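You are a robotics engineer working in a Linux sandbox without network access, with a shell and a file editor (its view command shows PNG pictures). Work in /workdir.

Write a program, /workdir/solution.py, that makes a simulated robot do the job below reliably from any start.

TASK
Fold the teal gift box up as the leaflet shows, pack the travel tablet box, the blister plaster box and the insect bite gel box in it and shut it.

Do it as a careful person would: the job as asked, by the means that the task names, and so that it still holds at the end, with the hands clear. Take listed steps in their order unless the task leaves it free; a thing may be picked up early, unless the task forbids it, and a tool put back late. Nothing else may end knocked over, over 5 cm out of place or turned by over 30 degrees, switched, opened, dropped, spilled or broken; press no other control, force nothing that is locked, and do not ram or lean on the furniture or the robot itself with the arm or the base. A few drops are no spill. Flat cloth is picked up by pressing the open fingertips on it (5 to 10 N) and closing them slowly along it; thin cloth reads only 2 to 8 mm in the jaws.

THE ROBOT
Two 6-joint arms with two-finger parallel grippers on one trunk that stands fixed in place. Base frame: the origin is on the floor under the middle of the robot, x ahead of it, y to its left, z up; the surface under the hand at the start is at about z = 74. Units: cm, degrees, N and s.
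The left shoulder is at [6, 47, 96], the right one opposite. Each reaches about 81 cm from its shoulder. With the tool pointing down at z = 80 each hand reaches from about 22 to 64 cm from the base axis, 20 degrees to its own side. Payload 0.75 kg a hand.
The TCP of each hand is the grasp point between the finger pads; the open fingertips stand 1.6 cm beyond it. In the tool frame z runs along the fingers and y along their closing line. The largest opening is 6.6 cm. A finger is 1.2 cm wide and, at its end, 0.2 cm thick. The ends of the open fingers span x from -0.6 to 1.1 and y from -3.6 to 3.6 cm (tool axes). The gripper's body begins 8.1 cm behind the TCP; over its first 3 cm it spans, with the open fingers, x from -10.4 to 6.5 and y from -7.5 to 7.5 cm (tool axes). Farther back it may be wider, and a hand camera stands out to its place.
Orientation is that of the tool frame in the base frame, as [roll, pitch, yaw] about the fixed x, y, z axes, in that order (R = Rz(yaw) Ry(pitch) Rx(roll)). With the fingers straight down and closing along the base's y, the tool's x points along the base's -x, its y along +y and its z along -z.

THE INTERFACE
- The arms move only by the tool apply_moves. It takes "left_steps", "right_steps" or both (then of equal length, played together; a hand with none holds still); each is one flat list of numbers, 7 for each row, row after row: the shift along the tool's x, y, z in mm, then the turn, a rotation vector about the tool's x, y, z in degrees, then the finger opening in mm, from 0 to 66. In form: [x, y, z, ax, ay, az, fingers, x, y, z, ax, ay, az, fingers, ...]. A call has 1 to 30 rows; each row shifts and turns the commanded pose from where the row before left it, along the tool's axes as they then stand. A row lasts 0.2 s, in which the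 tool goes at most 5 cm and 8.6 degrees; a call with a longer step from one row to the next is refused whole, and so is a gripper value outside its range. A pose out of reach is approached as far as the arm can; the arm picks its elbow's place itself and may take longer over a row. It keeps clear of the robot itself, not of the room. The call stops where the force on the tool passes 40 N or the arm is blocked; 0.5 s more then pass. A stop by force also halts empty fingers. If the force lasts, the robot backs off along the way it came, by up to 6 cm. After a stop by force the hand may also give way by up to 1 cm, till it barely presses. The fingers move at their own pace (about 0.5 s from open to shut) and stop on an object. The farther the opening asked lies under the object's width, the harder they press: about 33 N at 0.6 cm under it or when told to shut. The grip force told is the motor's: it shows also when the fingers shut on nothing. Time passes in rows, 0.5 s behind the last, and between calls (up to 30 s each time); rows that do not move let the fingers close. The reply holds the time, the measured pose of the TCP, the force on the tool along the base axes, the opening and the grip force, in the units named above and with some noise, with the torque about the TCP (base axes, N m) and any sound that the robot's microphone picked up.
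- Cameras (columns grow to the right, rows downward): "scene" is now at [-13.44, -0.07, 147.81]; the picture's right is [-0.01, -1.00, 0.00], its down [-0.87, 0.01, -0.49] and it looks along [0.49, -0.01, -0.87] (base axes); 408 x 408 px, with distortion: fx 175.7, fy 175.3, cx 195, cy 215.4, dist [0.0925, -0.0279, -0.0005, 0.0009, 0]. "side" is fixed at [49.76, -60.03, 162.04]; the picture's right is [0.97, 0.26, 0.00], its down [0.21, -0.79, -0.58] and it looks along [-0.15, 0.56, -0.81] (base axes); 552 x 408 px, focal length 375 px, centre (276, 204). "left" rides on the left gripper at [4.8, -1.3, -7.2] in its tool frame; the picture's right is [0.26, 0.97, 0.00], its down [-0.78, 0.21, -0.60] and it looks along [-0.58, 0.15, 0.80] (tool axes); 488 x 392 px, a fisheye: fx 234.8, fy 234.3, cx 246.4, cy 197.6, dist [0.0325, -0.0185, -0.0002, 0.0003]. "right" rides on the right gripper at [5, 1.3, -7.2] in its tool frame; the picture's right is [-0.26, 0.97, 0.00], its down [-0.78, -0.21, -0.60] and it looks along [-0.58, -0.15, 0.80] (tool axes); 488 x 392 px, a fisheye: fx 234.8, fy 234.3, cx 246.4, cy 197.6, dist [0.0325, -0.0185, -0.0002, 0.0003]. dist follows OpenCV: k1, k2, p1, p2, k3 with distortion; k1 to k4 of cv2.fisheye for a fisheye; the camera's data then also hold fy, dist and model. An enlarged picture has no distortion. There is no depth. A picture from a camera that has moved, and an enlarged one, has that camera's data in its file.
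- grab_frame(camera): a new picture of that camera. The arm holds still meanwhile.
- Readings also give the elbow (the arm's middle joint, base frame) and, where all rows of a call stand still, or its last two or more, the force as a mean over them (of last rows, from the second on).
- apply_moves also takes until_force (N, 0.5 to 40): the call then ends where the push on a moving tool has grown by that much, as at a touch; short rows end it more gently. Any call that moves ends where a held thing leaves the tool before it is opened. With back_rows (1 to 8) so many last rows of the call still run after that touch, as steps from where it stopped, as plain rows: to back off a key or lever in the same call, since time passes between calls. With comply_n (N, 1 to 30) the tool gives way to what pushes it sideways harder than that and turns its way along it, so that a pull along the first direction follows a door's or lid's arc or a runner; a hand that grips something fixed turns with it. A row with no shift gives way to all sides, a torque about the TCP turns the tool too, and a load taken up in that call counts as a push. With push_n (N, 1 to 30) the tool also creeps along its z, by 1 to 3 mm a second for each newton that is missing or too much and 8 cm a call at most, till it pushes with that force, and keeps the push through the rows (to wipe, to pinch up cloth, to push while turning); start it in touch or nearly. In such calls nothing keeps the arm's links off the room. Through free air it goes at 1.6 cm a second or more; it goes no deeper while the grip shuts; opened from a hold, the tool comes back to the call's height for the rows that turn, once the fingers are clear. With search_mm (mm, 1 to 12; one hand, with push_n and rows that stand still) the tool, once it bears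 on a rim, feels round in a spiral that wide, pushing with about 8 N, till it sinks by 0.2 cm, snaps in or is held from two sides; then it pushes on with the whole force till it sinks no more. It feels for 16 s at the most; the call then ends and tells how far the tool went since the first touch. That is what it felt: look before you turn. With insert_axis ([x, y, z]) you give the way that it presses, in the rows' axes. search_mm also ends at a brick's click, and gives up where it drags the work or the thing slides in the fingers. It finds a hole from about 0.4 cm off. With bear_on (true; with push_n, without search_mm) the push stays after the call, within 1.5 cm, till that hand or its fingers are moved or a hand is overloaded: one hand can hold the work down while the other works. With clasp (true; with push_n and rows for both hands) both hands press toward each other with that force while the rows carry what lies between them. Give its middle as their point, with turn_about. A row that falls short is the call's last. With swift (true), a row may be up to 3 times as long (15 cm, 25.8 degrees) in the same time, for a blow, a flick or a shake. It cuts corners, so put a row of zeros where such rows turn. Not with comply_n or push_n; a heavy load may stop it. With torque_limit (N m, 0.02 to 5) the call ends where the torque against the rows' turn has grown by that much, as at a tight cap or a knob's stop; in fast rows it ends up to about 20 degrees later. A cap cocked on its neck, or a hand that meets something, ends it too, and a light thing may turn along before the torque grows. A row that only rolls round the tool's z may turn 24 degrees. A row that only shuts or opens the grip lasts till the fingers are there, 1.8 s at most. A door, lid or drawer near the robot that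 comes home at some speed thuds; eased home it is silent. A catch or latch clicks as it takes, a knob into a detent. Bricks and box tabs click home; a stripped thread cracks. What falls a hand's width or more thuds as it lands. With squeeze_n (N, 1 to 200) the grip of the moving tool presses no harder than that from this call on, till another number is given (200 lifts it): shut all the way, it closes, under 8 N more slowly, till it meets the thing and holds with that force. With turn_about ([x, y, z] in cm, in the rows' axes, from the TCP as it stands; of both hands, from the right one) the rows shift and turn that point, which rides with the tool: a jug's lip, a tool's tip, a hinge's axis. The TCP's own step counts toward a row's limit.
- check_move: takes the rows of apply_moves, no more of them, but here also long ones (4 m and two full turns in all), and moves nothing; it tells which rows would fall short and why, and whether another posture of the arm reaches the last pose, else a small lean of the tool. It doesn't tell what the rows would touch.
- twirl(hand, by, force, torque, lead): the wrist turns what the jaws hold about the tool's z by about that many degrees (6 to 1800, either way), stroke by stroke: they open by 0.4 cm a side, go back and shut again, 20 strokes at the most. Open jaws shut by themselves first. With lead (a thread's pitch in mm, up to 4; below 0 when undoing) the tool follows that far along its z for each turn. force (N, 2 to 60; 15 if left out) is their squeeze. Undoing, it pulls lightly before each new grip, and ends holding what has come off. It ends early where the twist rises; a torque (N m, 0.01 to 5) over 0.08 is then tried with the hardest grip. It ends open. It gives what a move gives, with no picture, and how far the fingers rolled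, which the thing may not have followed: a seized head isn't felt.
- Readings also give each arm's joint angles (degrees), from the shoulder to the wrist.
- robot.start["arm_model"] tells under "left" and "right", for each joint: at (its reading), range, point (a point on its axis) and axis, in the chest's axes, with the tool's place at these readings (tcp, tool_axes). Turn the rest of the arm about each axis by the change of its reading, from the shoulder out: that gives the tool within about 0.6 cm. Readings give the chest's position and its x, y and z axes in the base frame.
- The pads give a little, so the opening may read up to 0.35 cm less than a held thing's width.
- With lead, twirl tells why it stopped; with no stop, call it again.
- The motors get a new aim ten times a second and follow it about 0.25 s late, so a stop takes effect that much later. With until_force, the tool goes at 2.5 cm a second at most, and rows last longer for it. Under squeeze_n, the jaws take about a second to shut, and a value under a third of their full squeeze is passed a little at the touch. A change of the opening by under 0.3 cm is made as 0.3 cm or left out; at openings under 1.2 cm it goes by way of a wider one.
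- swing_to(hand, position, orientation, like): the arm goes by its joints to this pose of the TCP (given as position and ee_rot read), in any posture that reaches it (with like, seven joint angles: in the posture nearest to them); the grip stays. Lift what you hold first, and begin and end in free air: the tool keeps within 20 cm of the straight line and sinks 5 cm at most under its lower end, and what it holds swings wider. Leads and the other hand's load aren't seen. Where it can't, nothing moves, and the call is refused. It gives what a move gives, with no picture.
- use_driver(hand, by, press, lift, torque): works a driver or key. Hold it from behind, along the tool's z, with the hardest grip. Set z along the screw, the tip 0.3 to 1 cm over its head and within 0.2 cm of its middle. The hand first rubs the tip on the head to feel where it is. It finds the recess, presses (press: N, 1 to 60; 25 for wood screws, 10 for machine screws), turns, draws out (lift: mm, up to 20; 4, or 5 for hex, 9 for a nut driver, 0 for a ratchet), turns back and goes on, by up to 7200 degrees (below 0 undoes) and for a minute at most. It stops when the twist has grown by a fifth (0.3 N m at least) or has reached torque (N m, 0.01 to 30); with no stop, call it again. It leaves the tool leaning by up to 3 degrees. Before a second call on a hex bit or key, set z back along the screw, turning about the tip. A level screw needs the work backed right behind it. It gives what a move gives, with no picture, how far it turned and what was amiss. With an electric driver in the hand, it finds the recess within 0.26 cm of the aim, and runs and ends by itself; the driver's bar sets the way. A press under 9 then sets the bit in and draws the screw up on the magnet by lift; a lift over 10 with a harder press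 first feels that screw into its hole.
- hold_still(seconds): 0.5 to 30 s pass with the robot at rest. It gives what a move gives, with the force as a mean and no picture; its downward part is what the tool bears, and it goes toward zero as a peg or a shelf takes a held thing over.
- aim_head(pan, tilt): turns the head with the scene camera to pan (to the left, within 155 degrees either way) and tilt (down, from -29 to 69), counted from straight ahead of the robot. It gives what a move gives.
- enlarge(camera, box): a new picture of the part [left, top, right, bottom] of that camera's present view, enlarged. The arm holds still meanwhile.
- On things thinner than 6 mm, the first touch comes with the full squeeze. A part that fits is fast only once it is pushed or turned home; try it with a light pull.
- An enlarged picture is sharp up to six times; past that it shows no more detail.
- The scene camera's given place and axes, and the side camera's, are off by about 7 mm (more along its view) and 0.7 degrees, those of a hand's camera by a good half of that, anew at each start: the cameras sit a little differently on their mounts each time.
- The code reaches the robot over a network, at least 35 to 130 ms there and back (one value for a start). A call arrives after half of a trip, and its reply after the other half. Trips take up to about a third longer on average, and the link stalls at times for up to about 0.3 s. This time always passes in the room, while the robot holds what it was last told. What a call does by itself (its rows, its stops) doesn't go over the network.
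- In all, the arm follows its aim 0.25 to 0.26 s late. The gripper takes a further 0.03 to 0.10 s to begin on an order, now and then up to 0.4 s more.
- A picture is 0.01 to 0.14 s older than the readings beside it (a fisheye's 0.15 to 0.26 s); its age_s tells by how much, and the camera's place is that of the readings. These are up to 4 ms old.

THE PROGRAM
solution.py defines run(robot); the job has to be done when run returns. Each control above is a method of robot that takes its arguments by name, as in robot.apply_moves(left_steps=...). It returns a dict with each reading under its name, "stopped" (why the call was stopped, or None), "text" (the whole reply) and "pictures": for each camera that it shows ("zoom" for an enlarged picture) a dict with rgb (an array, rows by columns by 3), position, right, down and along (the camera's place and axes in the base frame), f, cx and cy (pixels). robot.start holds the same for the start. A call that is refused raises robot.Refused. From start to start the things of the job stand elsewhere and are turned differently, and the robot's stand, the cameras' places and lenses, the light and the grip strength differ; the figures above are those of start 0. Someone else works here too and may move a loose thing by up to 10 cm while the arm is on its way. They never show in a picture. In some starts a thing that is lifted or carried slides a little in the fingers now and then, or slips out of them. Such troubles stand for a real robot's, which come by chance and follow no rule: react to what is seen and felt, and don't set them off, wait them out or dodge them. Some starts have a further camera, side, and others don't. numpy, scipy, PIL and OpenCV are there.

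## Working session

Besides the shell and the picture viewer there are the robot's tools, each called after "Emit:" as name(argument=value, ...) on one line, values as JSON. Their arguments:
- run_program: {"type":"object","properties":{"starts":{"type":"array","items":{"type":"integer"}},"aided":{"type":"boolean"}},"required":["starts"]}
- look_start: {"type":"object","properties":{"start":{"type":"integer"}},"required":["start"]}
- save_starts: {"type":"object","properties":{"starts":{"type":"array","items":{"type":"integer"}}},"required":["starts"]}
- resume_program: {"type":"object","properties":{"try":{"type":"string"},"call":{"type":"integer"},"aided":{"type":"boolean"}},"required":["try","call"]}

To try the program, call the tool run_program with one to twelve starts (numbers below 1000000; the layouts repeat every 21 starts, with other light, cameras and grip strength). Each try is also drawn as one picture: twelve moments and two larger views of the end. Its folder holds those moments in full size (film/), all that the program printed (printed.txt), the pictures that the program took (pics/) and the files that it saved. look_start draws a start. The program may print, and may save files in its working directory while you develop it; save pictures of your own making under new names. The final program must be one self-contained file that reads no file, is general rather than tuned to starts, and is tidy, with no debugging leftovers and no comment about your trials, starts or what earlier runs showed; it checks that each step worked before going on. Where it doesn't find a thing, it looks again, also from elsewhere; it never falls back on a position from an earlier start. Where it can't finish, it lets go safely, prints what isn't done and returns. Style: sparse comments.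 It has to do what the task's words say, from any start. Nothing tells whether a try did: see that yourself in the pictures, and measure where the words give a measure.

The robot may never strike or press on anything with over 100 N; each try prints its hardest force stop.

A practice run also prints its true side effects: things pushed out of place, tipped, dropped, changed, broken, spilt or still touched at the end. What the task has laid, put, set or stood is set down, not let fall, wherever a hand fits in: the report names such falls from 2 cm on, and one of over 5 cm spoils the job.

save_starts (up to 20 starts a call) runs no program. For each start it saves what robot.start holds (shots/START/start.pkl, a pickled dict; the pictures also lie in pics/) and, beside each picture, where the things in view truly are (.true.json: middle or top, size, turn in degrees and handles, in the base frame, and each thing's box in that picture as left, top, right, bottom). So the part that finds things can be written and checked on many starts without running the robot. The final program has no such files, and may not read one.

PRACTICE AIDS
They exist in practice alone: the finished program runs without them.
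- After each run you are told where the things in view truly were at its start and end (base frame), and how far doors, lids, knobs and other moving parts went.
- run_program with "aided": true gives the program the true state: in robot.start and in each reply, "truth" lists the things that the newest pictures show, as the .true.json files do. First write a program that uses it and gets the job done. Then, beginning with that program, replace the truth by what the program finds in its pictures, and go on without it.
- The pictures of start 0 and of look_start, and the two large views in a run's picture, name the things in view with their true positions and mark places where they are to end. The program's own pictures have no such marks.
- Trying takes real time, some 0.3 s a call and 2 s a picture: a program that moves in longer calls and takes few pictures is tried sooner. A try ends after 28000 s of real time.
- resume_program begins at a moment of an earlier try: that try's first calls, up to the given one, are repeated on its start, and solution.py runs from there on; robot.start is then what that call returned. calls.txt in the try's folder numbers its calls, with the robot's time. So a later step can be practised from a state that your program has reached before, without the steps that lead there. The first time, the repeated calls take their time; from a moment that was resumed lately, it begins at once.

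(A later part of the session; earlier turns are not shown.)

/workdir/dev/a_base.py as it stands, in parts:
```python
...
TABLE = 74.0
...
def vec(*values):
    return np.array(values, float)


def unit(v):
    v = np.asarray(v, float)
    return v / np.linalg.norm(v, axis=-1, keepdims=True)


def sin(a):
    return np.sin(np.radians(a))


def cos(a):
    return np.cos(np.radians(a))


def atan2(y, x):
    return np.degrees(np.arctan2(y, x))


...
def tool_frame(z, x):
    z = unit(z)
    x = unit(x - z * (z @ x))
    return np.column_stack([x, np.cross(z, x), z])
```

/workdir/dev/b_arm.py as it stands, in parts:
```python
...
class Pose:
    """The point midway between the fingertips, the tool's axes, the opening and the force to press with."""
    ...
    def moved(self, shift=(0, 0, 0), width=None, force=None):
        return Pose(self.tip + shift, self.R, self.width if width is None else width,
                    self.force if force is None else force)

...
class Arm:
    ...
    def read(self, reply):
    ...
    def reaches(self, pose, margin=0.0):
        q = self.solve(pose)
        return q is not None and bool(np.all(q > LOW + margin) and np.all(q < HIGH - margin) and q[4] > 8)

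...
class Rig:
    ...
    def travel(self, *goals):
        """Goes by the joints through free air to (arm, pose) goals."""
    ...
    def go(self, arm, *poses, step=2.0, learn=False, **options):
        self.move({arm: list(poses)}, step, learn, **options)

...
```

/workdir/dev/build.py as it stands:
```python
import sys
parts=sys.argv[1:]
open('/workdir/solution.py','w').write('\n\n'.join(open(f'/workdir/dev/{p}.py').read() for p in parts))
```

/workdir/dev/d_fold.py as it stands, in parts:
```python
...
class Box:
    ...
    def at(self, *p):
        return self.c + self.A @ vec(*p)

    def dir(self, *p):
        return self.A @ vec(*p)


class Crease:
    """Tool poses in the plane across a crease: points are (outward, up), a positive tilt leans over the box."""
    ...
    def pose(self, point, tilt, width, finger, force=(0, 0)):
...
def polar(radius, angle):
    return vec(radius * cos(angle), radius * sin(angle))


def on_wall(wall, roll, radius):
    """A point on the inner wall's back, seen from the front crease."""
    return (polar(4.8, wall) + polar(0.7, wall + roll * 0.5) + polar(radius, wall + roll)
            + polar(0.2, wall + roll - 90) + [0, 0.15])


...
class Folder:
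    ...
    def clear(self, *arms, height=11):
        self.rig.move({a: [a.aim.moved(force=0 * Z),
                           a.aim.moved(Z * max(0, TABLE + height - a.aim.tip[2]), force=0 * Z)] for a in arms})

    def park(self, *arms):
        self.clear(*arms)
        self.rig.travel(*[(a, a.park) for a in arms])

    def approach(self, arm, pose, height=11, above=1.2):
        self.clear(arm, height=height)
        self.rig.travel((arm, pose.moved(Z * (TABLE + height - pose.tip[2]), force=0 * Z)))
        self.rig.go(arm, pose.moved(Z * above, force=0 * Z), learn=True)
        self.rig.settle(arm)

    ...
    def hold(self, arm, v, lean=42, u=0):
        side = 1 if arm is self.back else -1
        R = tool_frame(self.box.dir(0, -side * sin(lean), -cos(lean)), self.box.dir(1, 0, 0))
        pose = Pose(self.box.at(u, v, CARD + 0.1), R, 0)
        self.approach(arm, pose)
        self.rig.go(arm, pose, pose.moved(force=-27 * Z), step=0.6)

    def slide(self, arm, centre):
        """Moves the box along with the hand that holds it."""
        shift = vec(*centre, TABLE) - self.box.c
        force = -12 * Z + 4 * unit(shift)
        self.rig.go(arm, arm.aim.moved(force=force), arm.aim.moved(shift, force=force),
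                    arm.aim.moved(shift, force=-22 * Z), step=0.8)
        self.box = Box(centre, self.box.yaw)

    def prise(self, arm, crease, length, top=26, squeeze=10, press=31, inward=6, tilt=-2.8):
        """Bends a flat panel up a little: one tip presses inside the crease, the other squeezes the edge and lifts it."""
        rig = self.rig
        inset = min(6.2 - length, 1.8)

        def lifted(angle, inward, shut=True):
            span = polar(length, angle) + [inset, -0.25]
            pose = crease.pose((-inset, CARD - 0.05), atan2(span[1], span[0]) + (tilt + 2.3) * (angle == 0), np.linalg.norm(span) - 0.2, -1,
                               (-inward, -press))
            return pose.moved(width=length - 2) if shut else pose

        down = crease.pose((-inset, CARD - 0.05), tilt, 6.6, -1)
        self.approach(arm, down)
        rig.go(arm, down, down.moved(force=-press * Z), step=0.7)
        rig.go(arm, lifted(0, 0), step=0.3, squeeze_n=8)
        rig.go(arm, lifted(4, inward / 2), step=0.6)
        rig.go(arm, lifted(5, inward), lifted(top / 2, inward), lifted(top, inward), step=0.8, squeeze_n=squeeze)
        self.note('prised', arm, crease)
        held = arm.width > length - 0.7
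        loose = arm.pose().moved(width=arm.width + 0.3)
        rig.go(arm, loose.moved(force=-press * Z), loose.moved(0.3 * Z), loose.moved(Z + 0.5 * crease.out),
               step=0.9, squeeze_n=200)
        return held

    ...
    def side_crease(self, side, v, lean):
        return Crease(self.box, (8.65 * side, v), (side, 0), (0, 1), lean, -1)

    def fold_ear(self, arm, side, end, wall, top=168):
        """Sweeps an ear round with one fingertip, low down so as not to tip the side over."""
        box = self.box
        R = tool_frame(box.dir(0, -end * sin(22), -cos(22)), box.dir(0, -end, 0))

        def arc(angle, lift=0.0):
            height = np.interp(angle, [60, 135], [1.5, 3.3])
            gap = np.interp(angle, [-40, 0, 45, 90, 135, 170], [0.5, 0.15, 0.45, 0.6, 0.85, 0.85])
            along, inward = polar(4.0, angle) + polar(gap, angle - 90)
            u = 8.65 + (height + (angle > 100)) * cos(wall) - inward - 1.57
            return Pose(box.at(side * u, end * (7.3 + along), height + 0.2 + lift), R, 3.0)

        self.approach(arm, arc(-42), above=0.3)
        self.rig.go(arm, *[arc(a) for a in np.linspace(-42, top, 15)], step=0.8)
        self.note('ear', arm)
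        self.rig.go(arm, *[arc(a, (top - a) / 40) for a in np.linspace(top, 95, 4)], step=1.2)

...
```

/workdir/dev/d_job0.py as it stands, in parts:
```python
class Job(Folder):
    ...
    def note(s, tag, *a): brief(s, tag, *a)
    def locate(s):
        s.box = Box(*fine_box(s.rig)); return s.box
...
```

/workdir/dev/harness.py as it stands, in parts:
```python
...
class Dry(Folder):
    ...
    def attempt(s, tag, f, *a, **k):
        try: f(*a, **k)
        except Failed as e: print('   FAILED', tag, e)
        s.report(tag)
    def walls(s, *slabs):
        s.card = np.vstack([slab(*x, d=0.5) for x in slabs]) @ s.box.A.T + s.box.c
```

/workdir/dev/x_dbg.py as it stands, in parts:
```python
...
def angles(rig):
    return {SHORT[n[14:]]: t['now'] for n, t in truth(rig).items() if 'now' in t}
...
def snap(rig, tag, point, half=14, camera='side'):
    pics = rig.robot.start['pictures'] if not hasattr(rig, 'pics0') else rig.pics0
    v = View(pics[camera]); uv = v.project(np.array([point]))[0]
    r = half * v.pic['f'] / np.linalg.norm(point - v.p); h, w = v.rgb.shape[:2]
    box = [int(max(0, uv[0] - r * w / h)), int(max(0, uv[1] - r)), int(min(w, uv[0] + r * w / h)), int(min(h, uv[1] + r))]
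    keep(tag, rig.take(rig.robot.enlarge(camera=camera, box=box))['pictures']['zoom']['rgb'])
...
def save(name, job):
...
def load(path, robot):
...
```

Emit:
resume_program(try="028_start7", call=142, aided=true)

```text
start 7: the program crashed; ended at 353 s after 21 calls; force stops 1, the hardest at 44 N; side effects: travel box is still touched; travel box roll is still touched; travel box inner is still touched; picture: runs/029_start7/film.png
truly, at the start (base frame, cm): teal gift box middle [47.1, -2.2, 74.1], turned 172.0 degrees; travel tablet box middle [47.0, 28.6, 74.9], turned 33.0 degrees; teal gift box inside top [47.1, -2.4, 74.3], turned 172.0 degrees; blister plaster box middle [63.7, 27.2, 74.8], turned 64.0 degrees; insect bite gel box middle [69.9, -42.5, 75.0], turned 100.0 degrees; teal gift box right lid wing middle [34.4, -20.5, 74.1], turned to 0.0 degrees (shut 90.0, open 0.0); teal gift box lid middle [44.4, -21.6, 74.1], turned to -0.0 degrees (shut 90.0, open 0.0); teal gift box right back ear middle [34.8, -10.6, 74.1], turned to 0.0 degrees (shut 90.0, open 0.0); teal gift box back wall middle [45.7, -12.2, 74.1], turned to -0.0 degrees (shut 90.0, open 0.0); teal gift box lid flap middle [43.1, -30.6, 74.1], turned to 0.0 degrees (shut 90.0, open 0.0); teal gift box left lid wing middle [54.2, -23.4, 74.1], turned to 0.0 degrees (shut 90.0, open 0.0); teal gift box right side middle [36.2, -0.6, 74.1], turned to -0.0 degrees (shut 90.0, open 0.0); teal gift box left back ear middle [56.7, -13.7, 74.1], turned to 0.0 degrees (shut 90.0, open 0.0); teal gift box right front ear middle [37.7, 9.5, 74.1], turned to -0.0 degrees (shut 90.0, open 0.0); teal gift box left side middle [58.1, -3.8, 74.1], turned to 0.0 degrees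 (shut 90.0, open 0.0); teal gift box wall top middle [49.0, 10.5, 74.1], turned to -0.0 degrees (shut 90.0, open 0.0)
truly, at the end (base frame, cm): teal gift box middle [43.4, 2.3, 74.1], turned 174.0 degrees; travel tablet box middle [47.0, 28.6, 74.9], turned 33.0 degrees; teal gift box inside top [43.4, 2.2, 74.3], turned 174.0 degrees; blister plaster box middle [63.7, 27.2, 74.8], turned 64.0 degrees; insect bite gel box middle [69.9, -42.5, 75.0], turned 100.0 degrees; teal gift box inner wall middle [43.9, 6.9, 79.7], turned to 77.8 degrees (shut 90.0, open 0.0); teal gift box wall top middle [44.1, 9.4, 79.3], turned to 3.2 degrees (shut 90.0, open 0.0); teal gift box front wall middle [44.1, 9.7, 76.6], turned to 96.6 degrees (shut 90.0, open 0.0); teal gift box back wall middle [42.4, -7.7, 74.2], turned to 0.0 degrees (shut 90.0, open 0.0); teal gift box left front ear middle [50.8, 7.4, 77.1], turned to 121.6 degrees (shut 90.0, open 0.0); teal gift box right back ear middle [35.8, -5.0, 77.2], turned to 74.5 degrees (shut 90.0, open 0.0); teal gift box right front ear middle [37.1, 8.8, 77.1], turned to 121.7 degrees (shut 90.0, open 0.0); teal gift box left side middle [52.6, 1.4, 76.5], turned to 74.6 degrees (shut 90.0, open 0.0); teal gift box right side middle [34.1, 3.3, 76.5], turned to 74.5 degrees (shut 90.0, open 0.0); teal gift box lid middle [41.4, -17.2, 74.2], turned to -0.1 degrees (shut 90.0, open 0.0); teal gift box left lid wing middle [51.4, -18.5, 74.2], turned to 0.0 degrees (shut 90.0, open 0.0)
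truly, parts that move: teal gift box right lid wing turns from 90 (shut) to 0 (open) degrees: 0 at the start, 0 to 0 on the way, 0 at the end; teal gift box lid turns from 90 (shut) to 0 (open) degrees: -0 at the start, -0.1 to -0 on the way, -0.1 at the end; teal gift box right back ear turns from 90 (shut) to 0 (open) degrees: 0 at the start, -19.8 to 141 on the way, 74.5 at the end; teal gift box back wall turns from 90 (shut) to 0 (open) degrees: -0 at the start, -0 to 0.1 on the way, 0 at the end; teal gift box lid flap turns from 90 (shut) to 0 (open) degrees: 0 at the start, 0 to 23.5 on the way, 6.1 at the end; teal gift box left lid wing turns from 90 (shut) to 0 (open) degrees: 0 at the start, 0 to 0 on the way, 0 at the end; teal gift box right side turns from 90 (shut) to 0 (open) degrees: -0 at the start, -0 to 144.4 on the way, 74.5 at the end; teal gift box left back ear turns from 90 (shut) to 0 (open) degrees: 0 at the start, -10.9 to 140.1 on the way, 73.9 at the end
under    FW=7 IW=36 WT=15 box[-0.0 -0.0 -0.1] F=[-2  8 -5] e=[-0.16 -0.23  0.51]
edge     FW=-0 IW=98 WT=10 box[-0.0 -0.0 -0.1] F=[-9 11  5] e=[-0.02  0.23  0.25]
onto     IW=151 lfe=74 box[-0.0 -0.0 -0.1] F=[-9 11  6] e=[ 0.23 -0.25 -0.22]
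rest     FW=1 IW=76 WT=1 lfe=73 box[-0.0 -0.0 -0.1]
CHECKPOINT bent call 153
scoop     box[0.0 0.0 0.0] F=[-12  16  11] e=[-0.02 -0.6   0.08]
45       FW=49 box[-0.0 -0.0 -0.1] F=[ 0  3 -9] e=[-0.23 -0.05  0.45]
85       FW=90 IW=65 WT=-1 lfe=102 rfe=103 box[-0.0 -0.0 -0.1] F=[ 8 -2  8] e=[-0.13  0.47  0.46]
tuck     FW=95 IW=71 LS=70 RS=69 WT=1 lfe=114 rfe=115 box[-0.0 -0.0 -0.1] F=[-9  4 12] e=[-0.07  0.72  1.07]
tuck     FW=98 LS=71 RS=71 WT=3 lfe=118 rfe=120 box[-0.0 -0.0 -0.1] F=[-13   8  19] e=[-0.08  0.81  1.67]
tuck     IW=70 LS=73 RS=72 WT=7 lfe=122 rfe=125 box[-0.1 -0.0 -0.1] F=[-17  14  23] e=[-0.1   0.99  2.22]
Traceback (most recent call last):
  File "solution.py", line 810, in run
    job.roll_front(F); snap(rig, 'r', job.box.c, 16, 'scene'); job.clear(F); job.note('rest'); job.locate(); save('rolled', job); print(angles(rig))
    ~~~~~~~~~~~~~~^^^
  File "solution.py", line 772, in roll_front
    rig.go(arm, crease.pose(inner, atan2(span[1], span[0]), np.linalg.norm(span) - 0.14, -1, (-2, -8)), step=0.4)
    ~~~~~~^^^^^^^^^^^^^^^^^^^^^^^^^^^^^^^^^^^^^^^^^^^^^^^^^^^^^^^^^^^^^^^^^^^^^^^^^^^^^^^^^^^^^^^^^^^^^^^^^^^^^^^
  File "solution.py", line 292, in go
    self.move({arm: list(poses)}, step, learn, **options)
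    ~~~~~~~~~^^^^^^^^^^^^^^^^^^^^^^^^^^^^^^^^^^^^^^^^^^^^
  File "solution.py", line 241, in move
    self.play({arm: [(q, p.width) for q, p in zip(plans[arm][0], runs[arm])] for arm in paths}, options)
    ~~~~~~~~~^^^^^^^^^^^^^^^^^^^^^^^^^^^^^^^^^^^^^^^^^^^^^^^^^^^^^^^^^^^^^^^^^^^^^^^^^^^^^^^^^^^^^^^^^^^
  File "solution.py", line 266, in play
    raise Stopped(stopped)
<run_path>.Stopped: stopped in row 7 (left hand): the force on the tool passed its limit at 44 N (the readings are from after the stop); the commanded pose is now the measured one
```

```bash
cd /workdir && head -22 runs/028_start7/printed.txt
cat > dev/e2.py <<'E'
def run(robot):
    job = load('028_start7/sides', robot); rig = job.rig; F, B = job.front, job.back
    for side in (1, -1):
        job.locate(); cr = job.side_crease(side, 3.3, 27 if side < 0 else 16)
        def arc(angle, force):
            return cr.pose(polar(3.4, angle) + polar(0.15, angle - 90) + [0, 0.12], np.interp(angle, [90, 150], [-8, -3]), 6.0, 1, polar(force, max(angle, 55) + 90))
        job.approach(B, arc(55, 0).moved(Z), above=0.5)
        rig.go(B, *[arc(a, 4) for a in np.linspace(55, 130, 8)], step=0.9)
        for top, f in ((150, 10), (165, 14), (175, 19), (180, 25)):
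            rig.go(B, arc(top, f), step=0.6); job.note(f'{top}', B, cr)
        rig.go(B, *[arc(a, 0).moved(Z * (180 - a) / 30) for a in np.linspace(180, 75, 5)], step=1.2); job.note('rest')
    job.clear(B); job.locate(); save('sides', job); print(angles(rig))
    snap(rig, 'r', job.box.c, 16, 'scene')
E
python3 dev/build.py a_base b_arm c_see x_dbg d_fold d_job0 e2
```

```text
prised   LS=23 box[0.8 0.4 -1.1] (-1.02,0.23)(4.51,1.88) w=5.63 g=8 F=[18 10 16]
rest     LS=5 box[1.0 0.5 -1.1]
prised   RS=26 box[0.0 -0.0 0.3] (-1.41,0.23)(4.28,2.04) w=5.83 g=9 F=[-15  -8  26]
rest     RS=8 box[-0.0 0.0 0.2]
prised   FL=24 box[-0.0 0.1 -0.0] (-1.35,0.29)(3.63,1.63) w=5.02 g=8 F=[ -8 -13  23]
rest     FL=6 box[-0.0 0.0 -0.0]
held      box[-0.0 0.0 0.1] F=[ 7 -8 22] e=[ 0.01 -0.09 -0.15]
pushed   LS=140 lbe=-11 lfe=-11 box[0.1 0.0 -0.4] (-8.19,2.40)(-2.05,2.22) w=6.0 g=1 F=[ 6  1 13]
rest     LS=73 lbe=-1 lfe=-1 box[0.1 -0.0 -0.4]
pushed   RS=144 rbe=-20 rfe=-20 box[-0.0 0.0 -0.1] (-8.72,2.31)(-2.53,1.98) w=6.06 g=4 F=[-18 -13  19]
rest     RS=74 rbe=-9 rfe=-9 box[-0.0 -0.0 -0.0]
CHECKPOINT sides call 83
ear      LS=64 lbe=140 box[0.0 0.0 -0.0] F=[-15 -11   3] e=[-0.03 -0.06  0.03]
rest     lbe=95 box[0.0 0.0 -0.0]
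ear      RS=62 lbe=74 rbe=141 box[0.0 0.0 0.0] F=[ -8 -10   4] e=[0.08 0.05 0.03]
rest     rbe=94 box[0.0 0.0 -0.0]
parked   rbe=75 box[0.0 -0.1 0.1]
CHECKPOINT backears call 105
slid      box[-0.3 0.7 -0.8] F=[-11 -13  24] e=[ 0.09  0.42 -0.22]
ear      LS=66 lfe=138 box[-0.0 -0.1 0.0] F=[-16  12   2] e=[ 0.09 -0.15 -0.06]
rest     lfe=92 box[-0.0 -0.1 0.0]
ear      RS=65 lfe=73 rfe=142 box[-0.0 -0.1 0.0] F=[11 -8 -6] e=[-0.18 -0.06  0.01]
```

Emit:
resume_program(try="028_start7", call=83, aided=true)

```text
start 7: the program ran to its end; ended at 209 s after 22 calls; force stops 0; side effects: travel box is still touched; picture: runs/030_start7/film.png
truly, at the start (base frame, cm): teal gift box middle [47.1, -2.2, 74.1], turned 172.0 degrees; travel tablet box middle [47.0, 28.6, 74.9], turned 33.0 degrees; teal gift box inside top [47.1, -2.4, 74.3], turned 172.0 degrees; blister plaster box middle [63.7, 27.2, 74.8], turned 64.0 degrees; insect bite gel box middle [69.9, -42.5, 75.0], turned 100.0 degrees; teal gift box right lid wing middle [34.4, -20.5, 74.1], turned to 0.0 degrees (shut 90.0, open 0.0); teal gift box lid middle [44.4, -21.6, 74.1], turned to -0.0 degrees (shut 90.0, open 0.0); teal gift box right back ear middle [34.8, -10.6, 74.1], turned to 0.0 degrees (shut 90.0, open 0.0); teal gift box back wall middle [45.7, -12.2, 74.1], turned to -0.0 degrees (shut 90.0, open 0.0); teal gift box lid flap middle [43.1, -30.6, 74.1], turned to 0.0 degrees (shut 90.0, open 0.0); teal gift box left lid wing middle [54.2, -23.4, 74.1], turned to 0.0 degrees (shut 90.0, open 0.0); teal gift box right side middle [36.2, -0.6, 74.1], turned to -0.0 degrees (shut 90.0, open 0.0); teal gift box left back ear middle [56.7, -13.7, 74.1], turned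 to 0.0 degrees (shut 90.0, open 0.0); teal gift box right front ear middle [37.7, 9.5, 74.1], turned to -0.0 degrees (shut 90.0, open 0.0); teal gift box left side middle [58.1, -3.8, 74.1], turned to 0.0 degrees (shut 90.0, open 0.0); teal gift box wall top middle [49.0, 10.5, 74.1], turned to -0.0 degrees (shut 90.0, open 0.0)
truly, at the end (base frame, cm): teal gift box middle [43.0, -6.4, 74.1], turned 175.0 degrees; travel tablet box middle [47.0, 28.6, 74.9], turned 33.0 degrees; teal gift box inside top [43.0, -6.6, 74.3], turned 175.0 degrees; blister plaster box middle [63.7, 27.2, 74.8], turned 64.0 degrees; insect bite gel box middle [69.9, -42.5, 75.0], turned 100.0 degrees; teal gift box front wall middle [43.9, 3.6, 74.1], turned to -0.0 degrees (shut 90.0, open 0.0); teal gift box left side middle [51.9, -7.1, 76.6], turned to 85.1 degrees (shut 90.0, open 0.0); teal gift box right side middle [34.4, -5.7, 76.6], turned to 89.2 degrees (shut 90.0, open 0.0); teal gift box wall top middle [44.1, 6.4, 74.2], turned to 0.1 degrees (shut 90.0, open 0.0); teal gift box left back ear middle [52.2, -17.0, 76.4], turned to -23.8 degrees (shut 90.0, open 0.0); teal gift box left front ear middle [53.8, 2.7, 76.4], turned to -23.8 degrees (shut 90.0, open 0.0); teal gift box inner wall middle [44.3, 9.0, 74.2], turned to -0.0 degrees (shut 90.0, open 0.0); teal gift box right front ear middle [33.3, 4.0, 76.5], turned to -39.7 degrees (shut 90.0, open 0.0); teal gift box back wall middle [42.2, -16.5, 74.2], turned to 0.0 degrees (shut 90.0, open 0.0); teal gift box right back ear middle [31.9, -14.9, 76.5], turned to -39.8 degrees (shut 90.0, open 0.0); teal gift box left lid wing middle [51.5, -27.1, 74.2], turned to 0.0 degrees (shut 90.0, open 0.0)
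truly, parts that move: teal gift box right lid wing turns from 90 (shut) to 0 (open) degrees: 0 at the start, 0 to 0 on the way, 0 at the end; teal gift box lid turns from 90 (shut) to 0 (open) degrees: -0 at the start, -0.1 to -0 on the way, -0 at the end; teal gift box right back ear turns from 90 (shut) to 0 (open) degrees: 0 at the start, -78.9 to 0 on the way, -39.8 at the end; teal gift box back wall turns from 90 (shut) to 0 (open) degrees: -0 at the start, -0 to 0.1 on the way, 0 at the end; teal gift box lid flap turns from 90 (shut) to 0 (open) degrees: 0 at the start, 0 to 23.5 on the way, 6.1 at the end; teal gift box left lid wing turns from 90 (shut) to 0 (open) degrees: 0 at the start, 0 to 0 on the way, 0 at the end; teal gift box right side turns from 90 (shut) to 0 (open) degrees: -0 at the start, -0 to 161.4 on the way, 89.2 at the end; teal gift box left back ear turns from 90 (shut) to 0 (open) degrees: 0 at the start, -36.1 to 0 on the way, -23.8 at the end
150      RS=143 rbe=-17 rfe=-17 box[-0.0 0.0 0.1] (-8.97,2.66)(-2.81,2.32) w=6.03 g=3 F=[-16 -12  13]
165      RS=149 rbe=-33 rfe=-33 box[-0.0 -0.0 0.1] (-9.25,2.37)(-3.06,2.03) w=6.06 g=3 F=[-18 -14  25]
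175      RS=161 rbe=-76 rfe=-76 box[-0.0 -0.0 0.1] (-9.50,1.70)(-3.37,1.38) w=6.0 g=3 F=[-15 -14  27]
180      rbe=-79 rfe=-79 box[-0.0 -0.0 0.1] (-9.47,1.63)(-3.37,1.33) w=5.97 g=1 F=[ -8 -10  34]
rest     RS=89 rbe=-40 rfe=-40 box[-0.0 -0.0 0.2]
150      LS=139 lbe=-7 lfe=-8 box[0.0 -0.0 -0.1] (-8.43,2.67)(-2.24,2.43) w=6.06 g=4 F=[21  9  2]
165      LS=143 lbe=-16 lfe=-16 box[0.0 -0.0 -0.1] (-8.44,2.42)(-2.30,2.24) w=6.0 g=2 F=[10  0 17]
175      LS=146 lbe=-24 lfe=-24 box[0.0 -0.0 -0.1] (-8.38,2.05)(-2.24,1.92) w=6.0 g=1 F=[ 3 -5 25]
180      LS=149 lbe=-36 lfe=-36 box[0.0 -0.0 -0.1] (-8.41,1.81)(-2.30,1.73) w=5.97 g=0 F=[ 7 -2 31]
rest     LS=85 lbe=-24 lfe=-24 box[0.0 0.0 -0.2]
CHECKPOINT sides call 104
{'FW': -0.0, 'LS': 85.1, 'RS': 89.2, 'WT': 0.1, 'lbe': -23.8, 'lfe': -23.8, 'IW': -0.0, 'rfe': -39.7, 'BW': 0.0, 'rbe': -39.8, 'lw': 0.0}
```

```bash
cd /workdir && python3 - <<'E'
s=open('dev/d_fold.py').read()
i=s.index("    def fold_ear(self")
s=s[:i]+'''    def fold_ear(self, arm, side, end, wall=84, top=155):
        """Sweeps an ear round with one fingertip, low down so as not to tip the side over."""
        box = self.box
        R = tool_frame(box.dir(0, -end * sin(22), -cos(22)), box.dir(0, -end, 0))

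        def arc(angle, lift=0.0):
            height = np.interp(angle, [60, 135], [1.5, 3.3])
            gap = np.interp(angle, [-40, 0, 45, 90, 135, 170], [0.5, 0.15, 0.45, 0.6, 0.85, 0.85])
            width = np.interp(angle, [-50, 0], [5.2, 3.0])
            along, inward = polar(4.0, angle) + polar(gap, angle - 90)
            u = 8.65 + (height + (angle > 100)) * cos(wall) - inward - width / 2 - 0.07
            return Pose(box.at(side * u, end * (7.3 + along), height + 0.2 + lift), R, width)

        self.approach(arm, arc(-50), above=0.3)
        self.rig.go(arm, *[arc(a) for a in np.linspace(-50, top, 15)], step=0.8)
        self.note('ear', arm)
        self.rig.go(arm, *[arc(a, (top - a) / 40) for a in np.linspace(top, 95, 4)], step=1.2)

    def nudge(self, arm, side, v):
        """Sets a side upright again."""
        crease = Crease(self.box, (8.65 * side, v), (side, 0), (0, 1), 22, 1)
        beside = crease.pose((2.4, 3.6), 0, 4.5, 1)
        self.approach(arm, beside, above=0.3)
        self.rig.go(arm, beside, crease.pose((-0.5, 3.6), 0, 4.5, 1, (-6, 0)), step=0.5)
        self.note('nudge', arm, crease)
        self.rig.go(arm, crease.pose((1.0, 3.6), 0, 4.5, 1), step=0.3)

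    def front_crease(self, v=-7.65):
        return Crease(self.box, (0, v), (0, -1), (1, 0), 4, 1)

    def roll_front(self, arm):
        """Raises the front wall with the inner finger, curls the inner wall over and squeezes it home."""
        rig, crease = self.rig, self.front_crease()

        def under(wall, roll, depth, tilt, force):
            point = on_wall(wall, roll, 4.5) - polar(depth, 116 + tilt) - [0.15, 0]
            return crease.pose(point, tilt, 0, -1, polar(force, max(150, roll + 115)))

        def behind(wall, roll, tilt, width):
            return crease.pose(on_wall(wall, roll, 3.3), tilt, width, -1, polar(6, wall + roll + 90))

        def astride(roll):
            inner = on_wall(91, roll, np.interp(roll, [100, 180], [3.2, 3.0]))
            span = vec(0.15, np.interp(roll, [100, 120, 150], [3.4, 2.6, 1.9])) - inner
            return crease.pose(inner, atan2(span[1], span[0]), np.linalg.norm(span) - 0.14, -1, polar(7, roll + 181))

        start = crease.pose((10.8, 0.3), -38, 0, -1)
        self.approach(arm, start, above=0.6)
        rig.go(arm, start, under(0, 10, 0.6, -38, 0), under(0, 10, 0.6, -38, 3), step=0.3)
        rig.go(arm, under(3, 22, 0.7, -38, 3), under(8, 35, 0.9, -33, 4), under(10, 48, 1.2, -22, 5),
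               under(8, 65, 1.3, -14, 6), under(5, 84, 1.3, -14, 7), step=0.6)
        self.note('edge', arm)
        for a in ((22, 76, -18, 0), (45, 74, -20, 1), (68, 74, -20, 4), (88, 76, -22, 6), (91, 90, -26, 5)):
            rig.go(arm, behind(*a), step=0.7)
            self.note('raise', arm)
        for roll in (105, 120, 135, 150, 165, 180):
            rig.go(arm, astride(roll), step=0.4)
            self.note('tuck', arm)
        rig.go(arm, arm.aim.moved(width=0), arm.aim.moved(width=0), squeeze_n=200)
        self.note('squeeze', arm)
        rig.go(arm, arm.aim.moved(width=3.0, force=0 * Z))
        self.note('open', arm)
'''
s=s.replace("polar(0.7, wall + roll * 0.5)","polar(0.7, wall + max(roll / 8, roll - 90))")
open('dev/d_fold.py','w').write(s)
E
cat > dev/e2.py <<'E'
def run(robot):
    job = load('030_start7/sides', robot); rig = job.rig; F, B = job.front, job.back
    for side in (-1, 1):
        job.fold_ear(B, side, 1); job.note('rest')
    job.park(B); job.park(F); job.note('parked'); job.locate()
    job.hold(B, 4); job.slide(B, (43, 3)); job.locate()
    for side in (-1, 1):
        job.fold_ear(F, side, -1); job.note('rest')
    job.clear(F); job.locate()
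    save('ears', job)
    for side in (-1, 1):
        job.nudge(F, side, -4); job.note('rest')
    job.prise(F, job.front_crease(-12.45), 5.2, top=42); job.note('rest'); job.clear(F); job.locate()
    save('front', job); print(angles(rig))
    try: job.roll_front(F)
    except Stopped as e: print(e)
    job.clear(F); job.note('rest'); job.locate(); save('rolled', job); print(angles(rig))
E
python3 dev/build.py a_base b_arm c_see x_dbg d_fold d_job0 e2
```

```text
(no output)
```

Emit:
resume_program(try="030_start7", call=104, aided=true)

```text
start 7: the program crashed; ended at 311 s after 43 calls; force stops 0; side effects: travel box is still touched; picture: runs/031_start7/film.png
truly, at the start (base frame, cm): teal gift box middle [47.1, -2.2, 74.1], turned 172.0 degrees; travel tablet box middle [47.0, 28.6, 74.9], turned 33.0 degrees; teal gift box inside top [47.1, -2.4, 74.3], turned 172.0 degrees; blister plaster box middle [63.7, 27.2, 74.8], turned 64.0 degrees; insect bite gel box middle [69.9, -42.5, 75.0], turned 100.0 degrees; teal gift box right lid wing middle [34.4, -20.5, 74.1], turned to 0.0 degrees (shut 90.0, open 0.0); teal gift box lid middle [44.4, -21.6, 74.1], turned to -0.0 degrees (shut 90.0, open 0.0); teal gift box right back ear middle [34.8, -10.6, 74.1], turned to 0.0 degrees (shut 90.0, open 0.0); teal gift box back wall middle [45.7, -12.2, 74.1], turned to -0.0 degrees (shut 90.0, open 0.0); teal gift box lid flap middle [43.1, -30.6, 74.1], turned to 0.0 degrees (shut 90.0, open 0.0); teal gift box left lid wing middle [54.2, -23.4, 74.1], turned to 0.0 degrees (shut 90.0, open 0.0); teal gift box right side middle [36.2, -0.6, 74.1], turned to -0.0 degrees (shut 90.0, open 0.0); teal gift box left back ear middle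 [56.7, -13.7, 74.1], turned to 0.0 degrees (shut 90.0, open 0.0); teal gift box right front ear middle [37.7, 9.5, 74.1], turned to -0.0 degrees (shut 90.0, open 0.0); teal gift box left side middle [58.1, -3.8, 74.1], turned to 0.0 degrees (shut 90.0, open 0.0); teal gift box wall top middle [49.0, 10.5, 74.1], turned to -0.0 degrees (shut 90.0, open 0.0)
truly, at the end (base frame, cm): teal gift box middle [43.1, 2.3, 74.1], turned 175.0 degrees; travel tablet box middle [47.0, 28.6, 74.9], turned 33.0 degrees; teal gift box inside top [43.1, 2.2, 74.3], turned 175.0 degrees; blister plaster box middle [63.7, 27.2, 74.8], turned 64.0 degrees; insect bite gel box middle [69.9, -42.5, 75.0], turned 100.0 degrees; teal gift box back wall middle [42.2, -7.7, 74.2], turned to 0.0 degrees (shut 90.0, open 0.0); teal gift box left back ear middle [49.2, -6.2, 77.2], turned to 76.0 degrees (shut 90.0, open 0.0); teal gift box right back ear middle [35.7, -5.0, 77.1], turned to 77.0 degrees (shut 90.0, open 0.0); teal gift box right front ear middle [37.4, 10.8, 77.2], turned to 79.3 degrees (shut 90.0, open 0.0); teal gift box left side middle [52.4, 1.5, 76.5], turned to 73.4 degrees (shut 90.0, open 0.0); teal gift box right side middle [33.9, 3.2, 76.5], turned to 75.6 degrees (shut 90.0, open 0.0); teal gift box front wall middle [44.0, 12.4, 74.2], turned to 0.0 degrees (shut 90.0, open 0.0); teal gift box wall top middle [44.3, 15.1, 74.2], turned to 0.1 degrees (shut 90.0, open 0.0); teal gift box left front ear middle [50.5, 9.8, 77.3], turned to 75.0 degrees (shut 90.0, open 0.0); teal gift box inner wall middle [44.5, 17.8, 74.2], turned to -0.0 degrees (shut 90.0, open 0.0); teal gift box lid middle [41.4, -17.2, 74.2], turned to -0.0 degrees (shut 90.0, open 0.0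)
truly, parts that move: teal gift box right lid wing turns from 90 (shut) to 0 (open) degrees: 0 at the start, 0 to 0 on the way, 0 at the end; teal gift box lid turns from 90 (shut) to 0 (open) degrees: -0 at the start, -0 to -0 on the way, -0 at the end; teal gift box right back ear turns from 90 (shut) to 0 (open) degrees: 0 at the start, -78.9 to 145.3 on the way, 77 at the end; teal gift box back wall turns from 90 (shut) to 0 (open) degrees: -0 at the start, -0 to -0 on the way, 0 at the end; teal gift box lid flap turns from 90 (shut) to 0 (open) degrees: 0 at the start, 0 to 6.1 on the way, 6.1 at the end; teal gift box left lid wing turns from 90 (shut) to 0 (open) degrees: 0 at the start, 0 to 0 on the way, 0 at the end; teal gift box right side turns from 90 (shut) to 0 (open) degrees: -0 at the start, -0 to 161.4 on the way, 75.6 at the end; teal gift box left back ear turns from 90 (shut) to 0 (open) degrees: 0 at the start, -36.1 to 143.4 on the way, 76 at the end
ear      LS=79 lbe=143 box[-0.0 -0.0 0.1] F=[-13 -10   2] e=[ 0.13  0.26 -0.33]
rest     lbe=94 box[-0.0 -0.0 0.1]
ear      RS=78 lbe=76 rbe=145 box[-0.0 -0.0 0.1] F=[ -8 -10   4] e=[-0.11  0.19 -0.25]
rest     RS=76 rbe=93 box[-0.0 -0.0 0.1]
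parked   rbe=77 box[0.0 -0.0 0.1]
ear      LS=74 lfe=142 box[0.0 0.0 0.0] F=[-16  13   2] e=[-0.06 -0.12 -0.04]
rest     lfe=92 box[0.0 0.0 0.0]
ear      RS=78 lfe=75 rfe=148 box[0.0 -0.0 0.0] F=[ 8 -6 -7] e=[-0.08 -0.16 -0.12]
rest     RS=76 rfe=93 box[0.0 -0.0 0.0]
CHECKPOINT ears call 146
Traceback (most recent call last):
  File "solution.py", line 811, in run
    job.nudge(F, side, -4); job.note('rest')
    ~~~~~~~~~^^^^^^^^^^^^^
  File "solution.py", line 731, in nudge
    self.approach(arm, beside, above=0.3)
    ~~~~~~~~~~~~~^^^^^^^^^^^^^^^^^^^^^^^^
  File "solution.py", line 609, in approach
    self.rig.travel((arm, pose.moved(Z * (TABLE + height - pose.tip[2]), force=0 * Z)))
    ~~~~~~~~~~~~~~~^^^^^^^^^^^^^^^^^^^^^^^^^^^^^^^^^^^^^^^^^^^^^^^^^^^^^^^^^^^^^^^^^^^^
  File "solution.py", line 280, in travel
    raise Failed('a pose is out of reach of the %s arm' % arm.name)
<run_path>.Failed: a pose is out of reach of the left arm
```

```bash
cd /workdir && python3 - <<'E'
s=open('dev/d_fold.py').read()
s=s.replace('''        self.rig.travel((arm, pose.moved(Z * (TABLE + height - pose.tip[2]), force=0 * Z)))
''','''        high = pose.moved(Z * (TABLE + height - pose.tip[2]), force=0 * Z)
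        for _ in range(8):
            if not arm.reaches(high, 2):
                high = high.moved(0.5 * unit((arm.shoulder - high.tip) * [1, 1, 0]))
        self.rig.travel((arm, high))
''')
s=s.replace('''(0, 1), 22, 1)
        beside = crease.pose((2.4, 3.6), 0, 4.5, 1)
        self.approach(arm, beside, above=0.3)
        self.rig.go(arm, beside, crease.pose((-0.5, 3.6), 0, 4.5, 1, (-6, 0)), step=0.5)
        self.note('nudge', arm, crease)
        self.rig.go(arm, crease.pose((1.0, 3.6), 0, 4.5, 1), step=0.3)''','''(0, 1), -25, 1)
        beside = crease.pose((2.4, 3.6), 8, 4.5, 1)
        self.approach(arm, beside, above=0.3)
        self.rig.go(arm, beside, crease.pose((-0.5, 3.6), 8, 4.5, 1, (-6, 0)), step=0.5)
        self.note('nudge', arm, crease)
        self.rig.go(arm, crease.pose((1.0, 3.6), 8, 4.5, 1), step=0.3)''')
open('dev/d_fold.py','w').write(s)
E
cat > dev/h4.py <<'E'
exec(open('/workdir/dev/harness.py').read())
j = Dry((43.1, 2.3), 175); F, B = j.front, j.back
j.walls(((-9.2, -8.8), (-7.3, 7.3), (0, 4.8)), ((9.2, 8.8), (-7.3, 7.3), (0, 4.8)), ((3.3, 9), (8, 7), (0, 5)), ((-3.3, -9), (8, 7), (0, 5)))
j.attempt('hold', j.hold, B, 4)
for s in (-1,1): j.attempt('nudge', j.nudge, F, s, -3)
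j.attempt('roll', j.roll_front, F)
E
python3 dev/h4.py
cat > dev/e2.py <<'E'
def run(robot):
    job = load('031_start7/ears', robot); rig = job.rig; F, B = job.front, job.back
    for side in (-1, 1):
        job.nudge(F, side, -3); job.note('rest')
    job.prise(F, job.front_crease(-12.45), 5.2, top=42); job.note('rest'); job.clear(F); job.locate()
    save('front', job); print(angles(rig))
    try: job.roll_front(F)
    except Stopped as e: print(e)
    job.clear(F); job.note('rest'); job.locate(); save('rolled', job); print(angles(rig))
E
python3 dev/build.py a_base b_arm c_see x_dbg d_fold d_job0 e2
```

```text
hold           10s | r q2<48 q4[0,68] q5[30,68] q6[-11,25] | hands 99.0 low 2.6 body-card 2.0 finger-card 0.6
nudge          12s | l q2<54 q4[0,25] q5[43,68] q6[25,111] | hands 6.0 low 7.7 body-card 6.8 finger-card 0.1
nudge          10s | l q2<51 q4[21,36] q5[44,54] q6[106,114] | hands 5.9 low 7.7 body-card 6.8 finger-card 0.1
roll           37s | l q2<47 q4[-1,64] q5[38,56] q6[-37,113] | hands 5.0 low 3.0 body-card 5.3 finger-card 0.4
```

Emit:
resume_program(try="031_start7", call=146, aided=true)

```text
start 7: the program ran to its end; ended at 394 s after 44 calls; force stops 0; side effects: travel box is still touched; picture: runs/032_start7/film.png
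truly, at the start (base frame, cm): teal gift box middle [47.1, -2.2, 74.1], turned 172.0 degrees; travel tablet box middle [47.0, 28.6, 74.9], turned 33.0 degrees; teal gift box inside top [47.1, -2.4, 74.3], turned 172.0 degrees; blister plaster box middle [63.7, 27.2, 74.8], turned 64.0 degrees; insect bite gel box middle [69.9, -42.5, 75.0], turned 100.0 degrees; teal gift box right lid wing middle [34.4, -20.5, 74.1], turned to 0.0 degrees (shut 90.0, open 0.0); teal gift box lid middle [44.4, -21.6, 74.1], turned to -0.0 degrees (shut 90.0, open 0.0); teal gift box right back ear middle [34.8, -10.6, 74.1], turned to 0.0 degrees (shut 90.0, open 0.0); teal gift box back wall middle [45.7, -12.2, 74.1], turned to -0.0 degrees (shut 90.0, open 0.0); teal gift box lid flap middle [43.1, -30.6, 74.1], turned to 0.0 degrees (shut 90.0, open 0.0); teal gift box left lid wing middle [54.2, -23.4, 74.1], turned to 0.0 degrees (shut 90.0, open 0.0); teal gift box right side middle [36.2, -0.6, 74.1], turned to -0.0 degrees (shut 90.0, open 0.0); teal gift box left back ear middle [56.7, -13.7, 74.1], turned to 0.0 degrees (shut 90.0, open 0.0); teal gift box right front ear middle [37.7, 9.5, 74.1], turned to -0.0 degrees (shut 90.0, open 0.0); teal gift box left side middle [58.1, -3.8, 74.1], turned to 0.0 degrees (shut 90.0, open 0.0); teal gift box wall top middle [49.0, 10.5, 74.1], turned to -0.0 degrees (shut 90.0, open 0.0)
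truly, at the end (base frame, cm): teal gift box middle [43.0, 2.5, 74.1], turned 176.0 degrees; travel tablet box middle [47.0, 28.6, 74.9], turned 33.0 degrees; teal gift box inside top [43.0, 2.3, 74.3], turned 176.0 degrees; blister plaster box middle [63.7, 27.2, 74.8], turned 64.0 degrees; insect bite gel box middle [69.9, -42.5, 75.0], turned 100.0 degrees; teal gift box back wall middle [42.3, -7.6, 74.1], turned to 0.0 degrees (shut 90.0, open 0.0); teal gift box left back ear middle [48.6, -5.9, 76.7], turned to 76.0 degrees (shut 90.0, open 0.0); teal gift box right back ear middle [36.4, -5.0, 76.5], turned to 76.9 degrees (shut 90.0, open 0.0); teal gift box left side middle [51.8, 1.9, 76.6], turned to 85.8 degrees (shut 90.0, open 0.0); teal gift box right side middle [34.3, 3.0, 76.6], turned to 90.1 degrees (shut 90.0, open 0.0); teal gift box left front ear middle [49.5, 10.2, 76.8], turned to 75.0 degrees (shut 90.0, open 0.0); teal gift box right front ear middle [37.7, 10.7, 76.5], turned to 79.2 degrees (shut 90.0, open 0.0); teal gift box front wall middle [43.6, 12.5, 74.1], turned to -0.0 degrees (shut 90.0, open 0.0); teal gift box wall top middle [43.8, 15.3, 74.2], turned to 0.3 degrees (shut 90.0, open 0.0); teal gift box inner wall middle [44.0, 18.0, 74.2], turned to -0.3 degrees (shut 90.0, open 0.0); teal gift box lid middle [41.7, -17.1, 74.1], turned to -0.0 degrees (shut 90.0, open 0.0)
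truly, parts that move: teal gift box right lid wing turns from 90 (shut) to 0 (open) degrees: 0 at the start, 0 to 0 on the way, 0 at the end; teal gift box lid turns from 90 (shut) to 0 (open) degrees: -0 at the start, -0 to -0 on the way, -0 at the end; teal gift box right back ear turns from 90 (shut) to 0 (open) degrees: 0 at the start, -39.8 to 145.3 on the way, 76.9 at the end; teal gift box back wall turns from 90 (shut) to 0 (open) degrees: -0 at the start, -0 to -0 on the way, 0 at the end; teal gift box lid flap turns from 90 (shut) to 0 (open) degrees: 0 at the start, 0 to 6.1 on the way, 6.1 at the end; teal gift box left lid wing turns from 90 (shut) to 0 (open) degrees: 0 at the start, 0 to 0 on the way, 0 at the end; teal gift box right side turns from 90 (shut) to 0 (open) degrees: -0 at the start, -0 to 92.1 on the way, 90.1 at the end; teal gift box left back ear turns from 90 (shut) to 0 (open) degrees: 0 at the start, -23.8 to 143.4 on the way, 76 at the end
nudge    LS=92 rfe=79 box[0.4 -0.2 2.1] (-4.35,2.96)(0.42,3.62) w=4.67 g=3 F=[ 22 -12  -6]
rest     LS=86 box[0.4 -0.2 2.2]
nudge    RS=92 box[0.2 -0.1 1.5] (-4.91,2.99)(-0.12,3.68) w=4.7 g=4 F=[-19  12   7]
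rest     RS=90 box[0.2 -0.1 1.5]
prised    box[0.2 -0.1 1.5] (-0.59,0.27)(2.13,1.98) w=3.07 g=0 F=[-5 11 18]
rest      box[0.2 -0.1 1.5]
CHECKPOINT front call 168
{'BW': 0.0, 'lbe': 76.0, 'rbe': 76.9, 'LS': 85.8, 'RS': 90.1, 'WT': 0.4, 'lfe': 75.0, 'IW': -0.3, 'FW': -0.0, 'rfe': 79.2, 'LID': -0.0}
edge      box[-0.0 -0.0 0.1] F=[-11   7   2] e=[ 0.48  0.25 -0.26]
raise     box[-0.0 -0.0 0.1] F=[ 3 -4 -7] e=[ 0.48  0.35 -0.07]
raise     box[-0.0 -0.0 0.1] F=[-1  1 -6] e=[ 0.32  0.26 -0.22]
raise     box[-0.0 -0.0 0.1] F=[-10   8   1] e=[ 0.53  0.04 -0.5 ]
raise     box[-0.0 -0.0 0.1] F=[-9  8  4] e=[ 0.53 -0.25 -0.72]
raise     box[-0.0 -0.0 0.1] F=[ 3 -2  5] e=[ 0.34 -0.3  -0.57]
tuck      box[-0.0 -0.0 0.1] F=[-10   7   5] e=[ 0.5  -0.73 -0.82]
tuck      box[-0.0 -0.0 0.1] F=[-11   9   4] e=[ 0.37 -0.77 -0.84]
tuck      box[-0.0 -0.0 0.1] F=[-12   9   3] e=[ 0.25 -0.85 -0.77]
tuck      box[-0.0 -0.0 0.1] F=[-11  10   3] e=[ 0.33 -0.74 -0.61]
tuck      box[-0.0 -0.0 0.1] F=[-11  11   3] e=[ 0.11 -0.92 -0.58]
tuck      box[-0.0 -0.0 0.1] F=[-11  12   2] e=[-0.03 -0.97 -0.42]
squeeze   box[-0.0 -0.0 0.1] F=[-12  12   2] e=[-0.07 -0.91 -0.45]
open      box[-0.0 -0.0 0.1] F=[-2  2 -7] e=[ 0.13 -0.1   0.08]
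rest      box[-0.0 -0.0 0.1]
CHECKPOINT rolled call 190
{'BW': 0.0, 'lbe': 76.0, 'rbe': 76.9, 'LS': 85.8, 'RS': 90.1, 'lfe': 75.0, 'rfe': 79.2, 'FW': -0.0, 'WT': 0.3, 'IW': -0.3, 'LID': -0.0}
```

```bash
cd /workdir && python3 - <<'E'
s=open('dev/d_fold.py').read()
s=s.replace("crease.pose((-0.5, 3.6), 8, 4.5, 1, (-6, 0))","crease.pose((-0.1, 3.6), 8, 4.5, 1, (-3, 0))")
s=s.replace('''        rig.go(arm, lifted(4, inward / 2), step=0.6)
''','''        self.note('0', arm, crease)
        rig.go(arm, lifted(4, inward / 2), step=0.6)
        self.note('4', arm, crease)
''')
open('dev/d_fold.py','w').write(s)
E
cat > dev/e2.py <<'E'
def run(robot):
    job = load('032_start7/front', robot); rig = job.rig; F, B = job.front, job.back
    for _ in range(3):
        ok = job.prise(F, job.front_crease(-12.45), 5.2, top=38, squeeze=13, inward=8, tilt=-3.5); job.note('rest'); job.locate()
        if ok: break
    job.clear(F); job.locate()
    save('front', job); print(angles(rig))
    try: job.roll_front(F)
    except Stopped as e: print(e)
    job.clear(F); job.note('rest'); job.locate(); save('rolled', job); print(angles(rig))
E
python3 dev/build.py a_base b_arm c_see x_dbg d_fold d_job0 e2
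```

```text
(no output)
```

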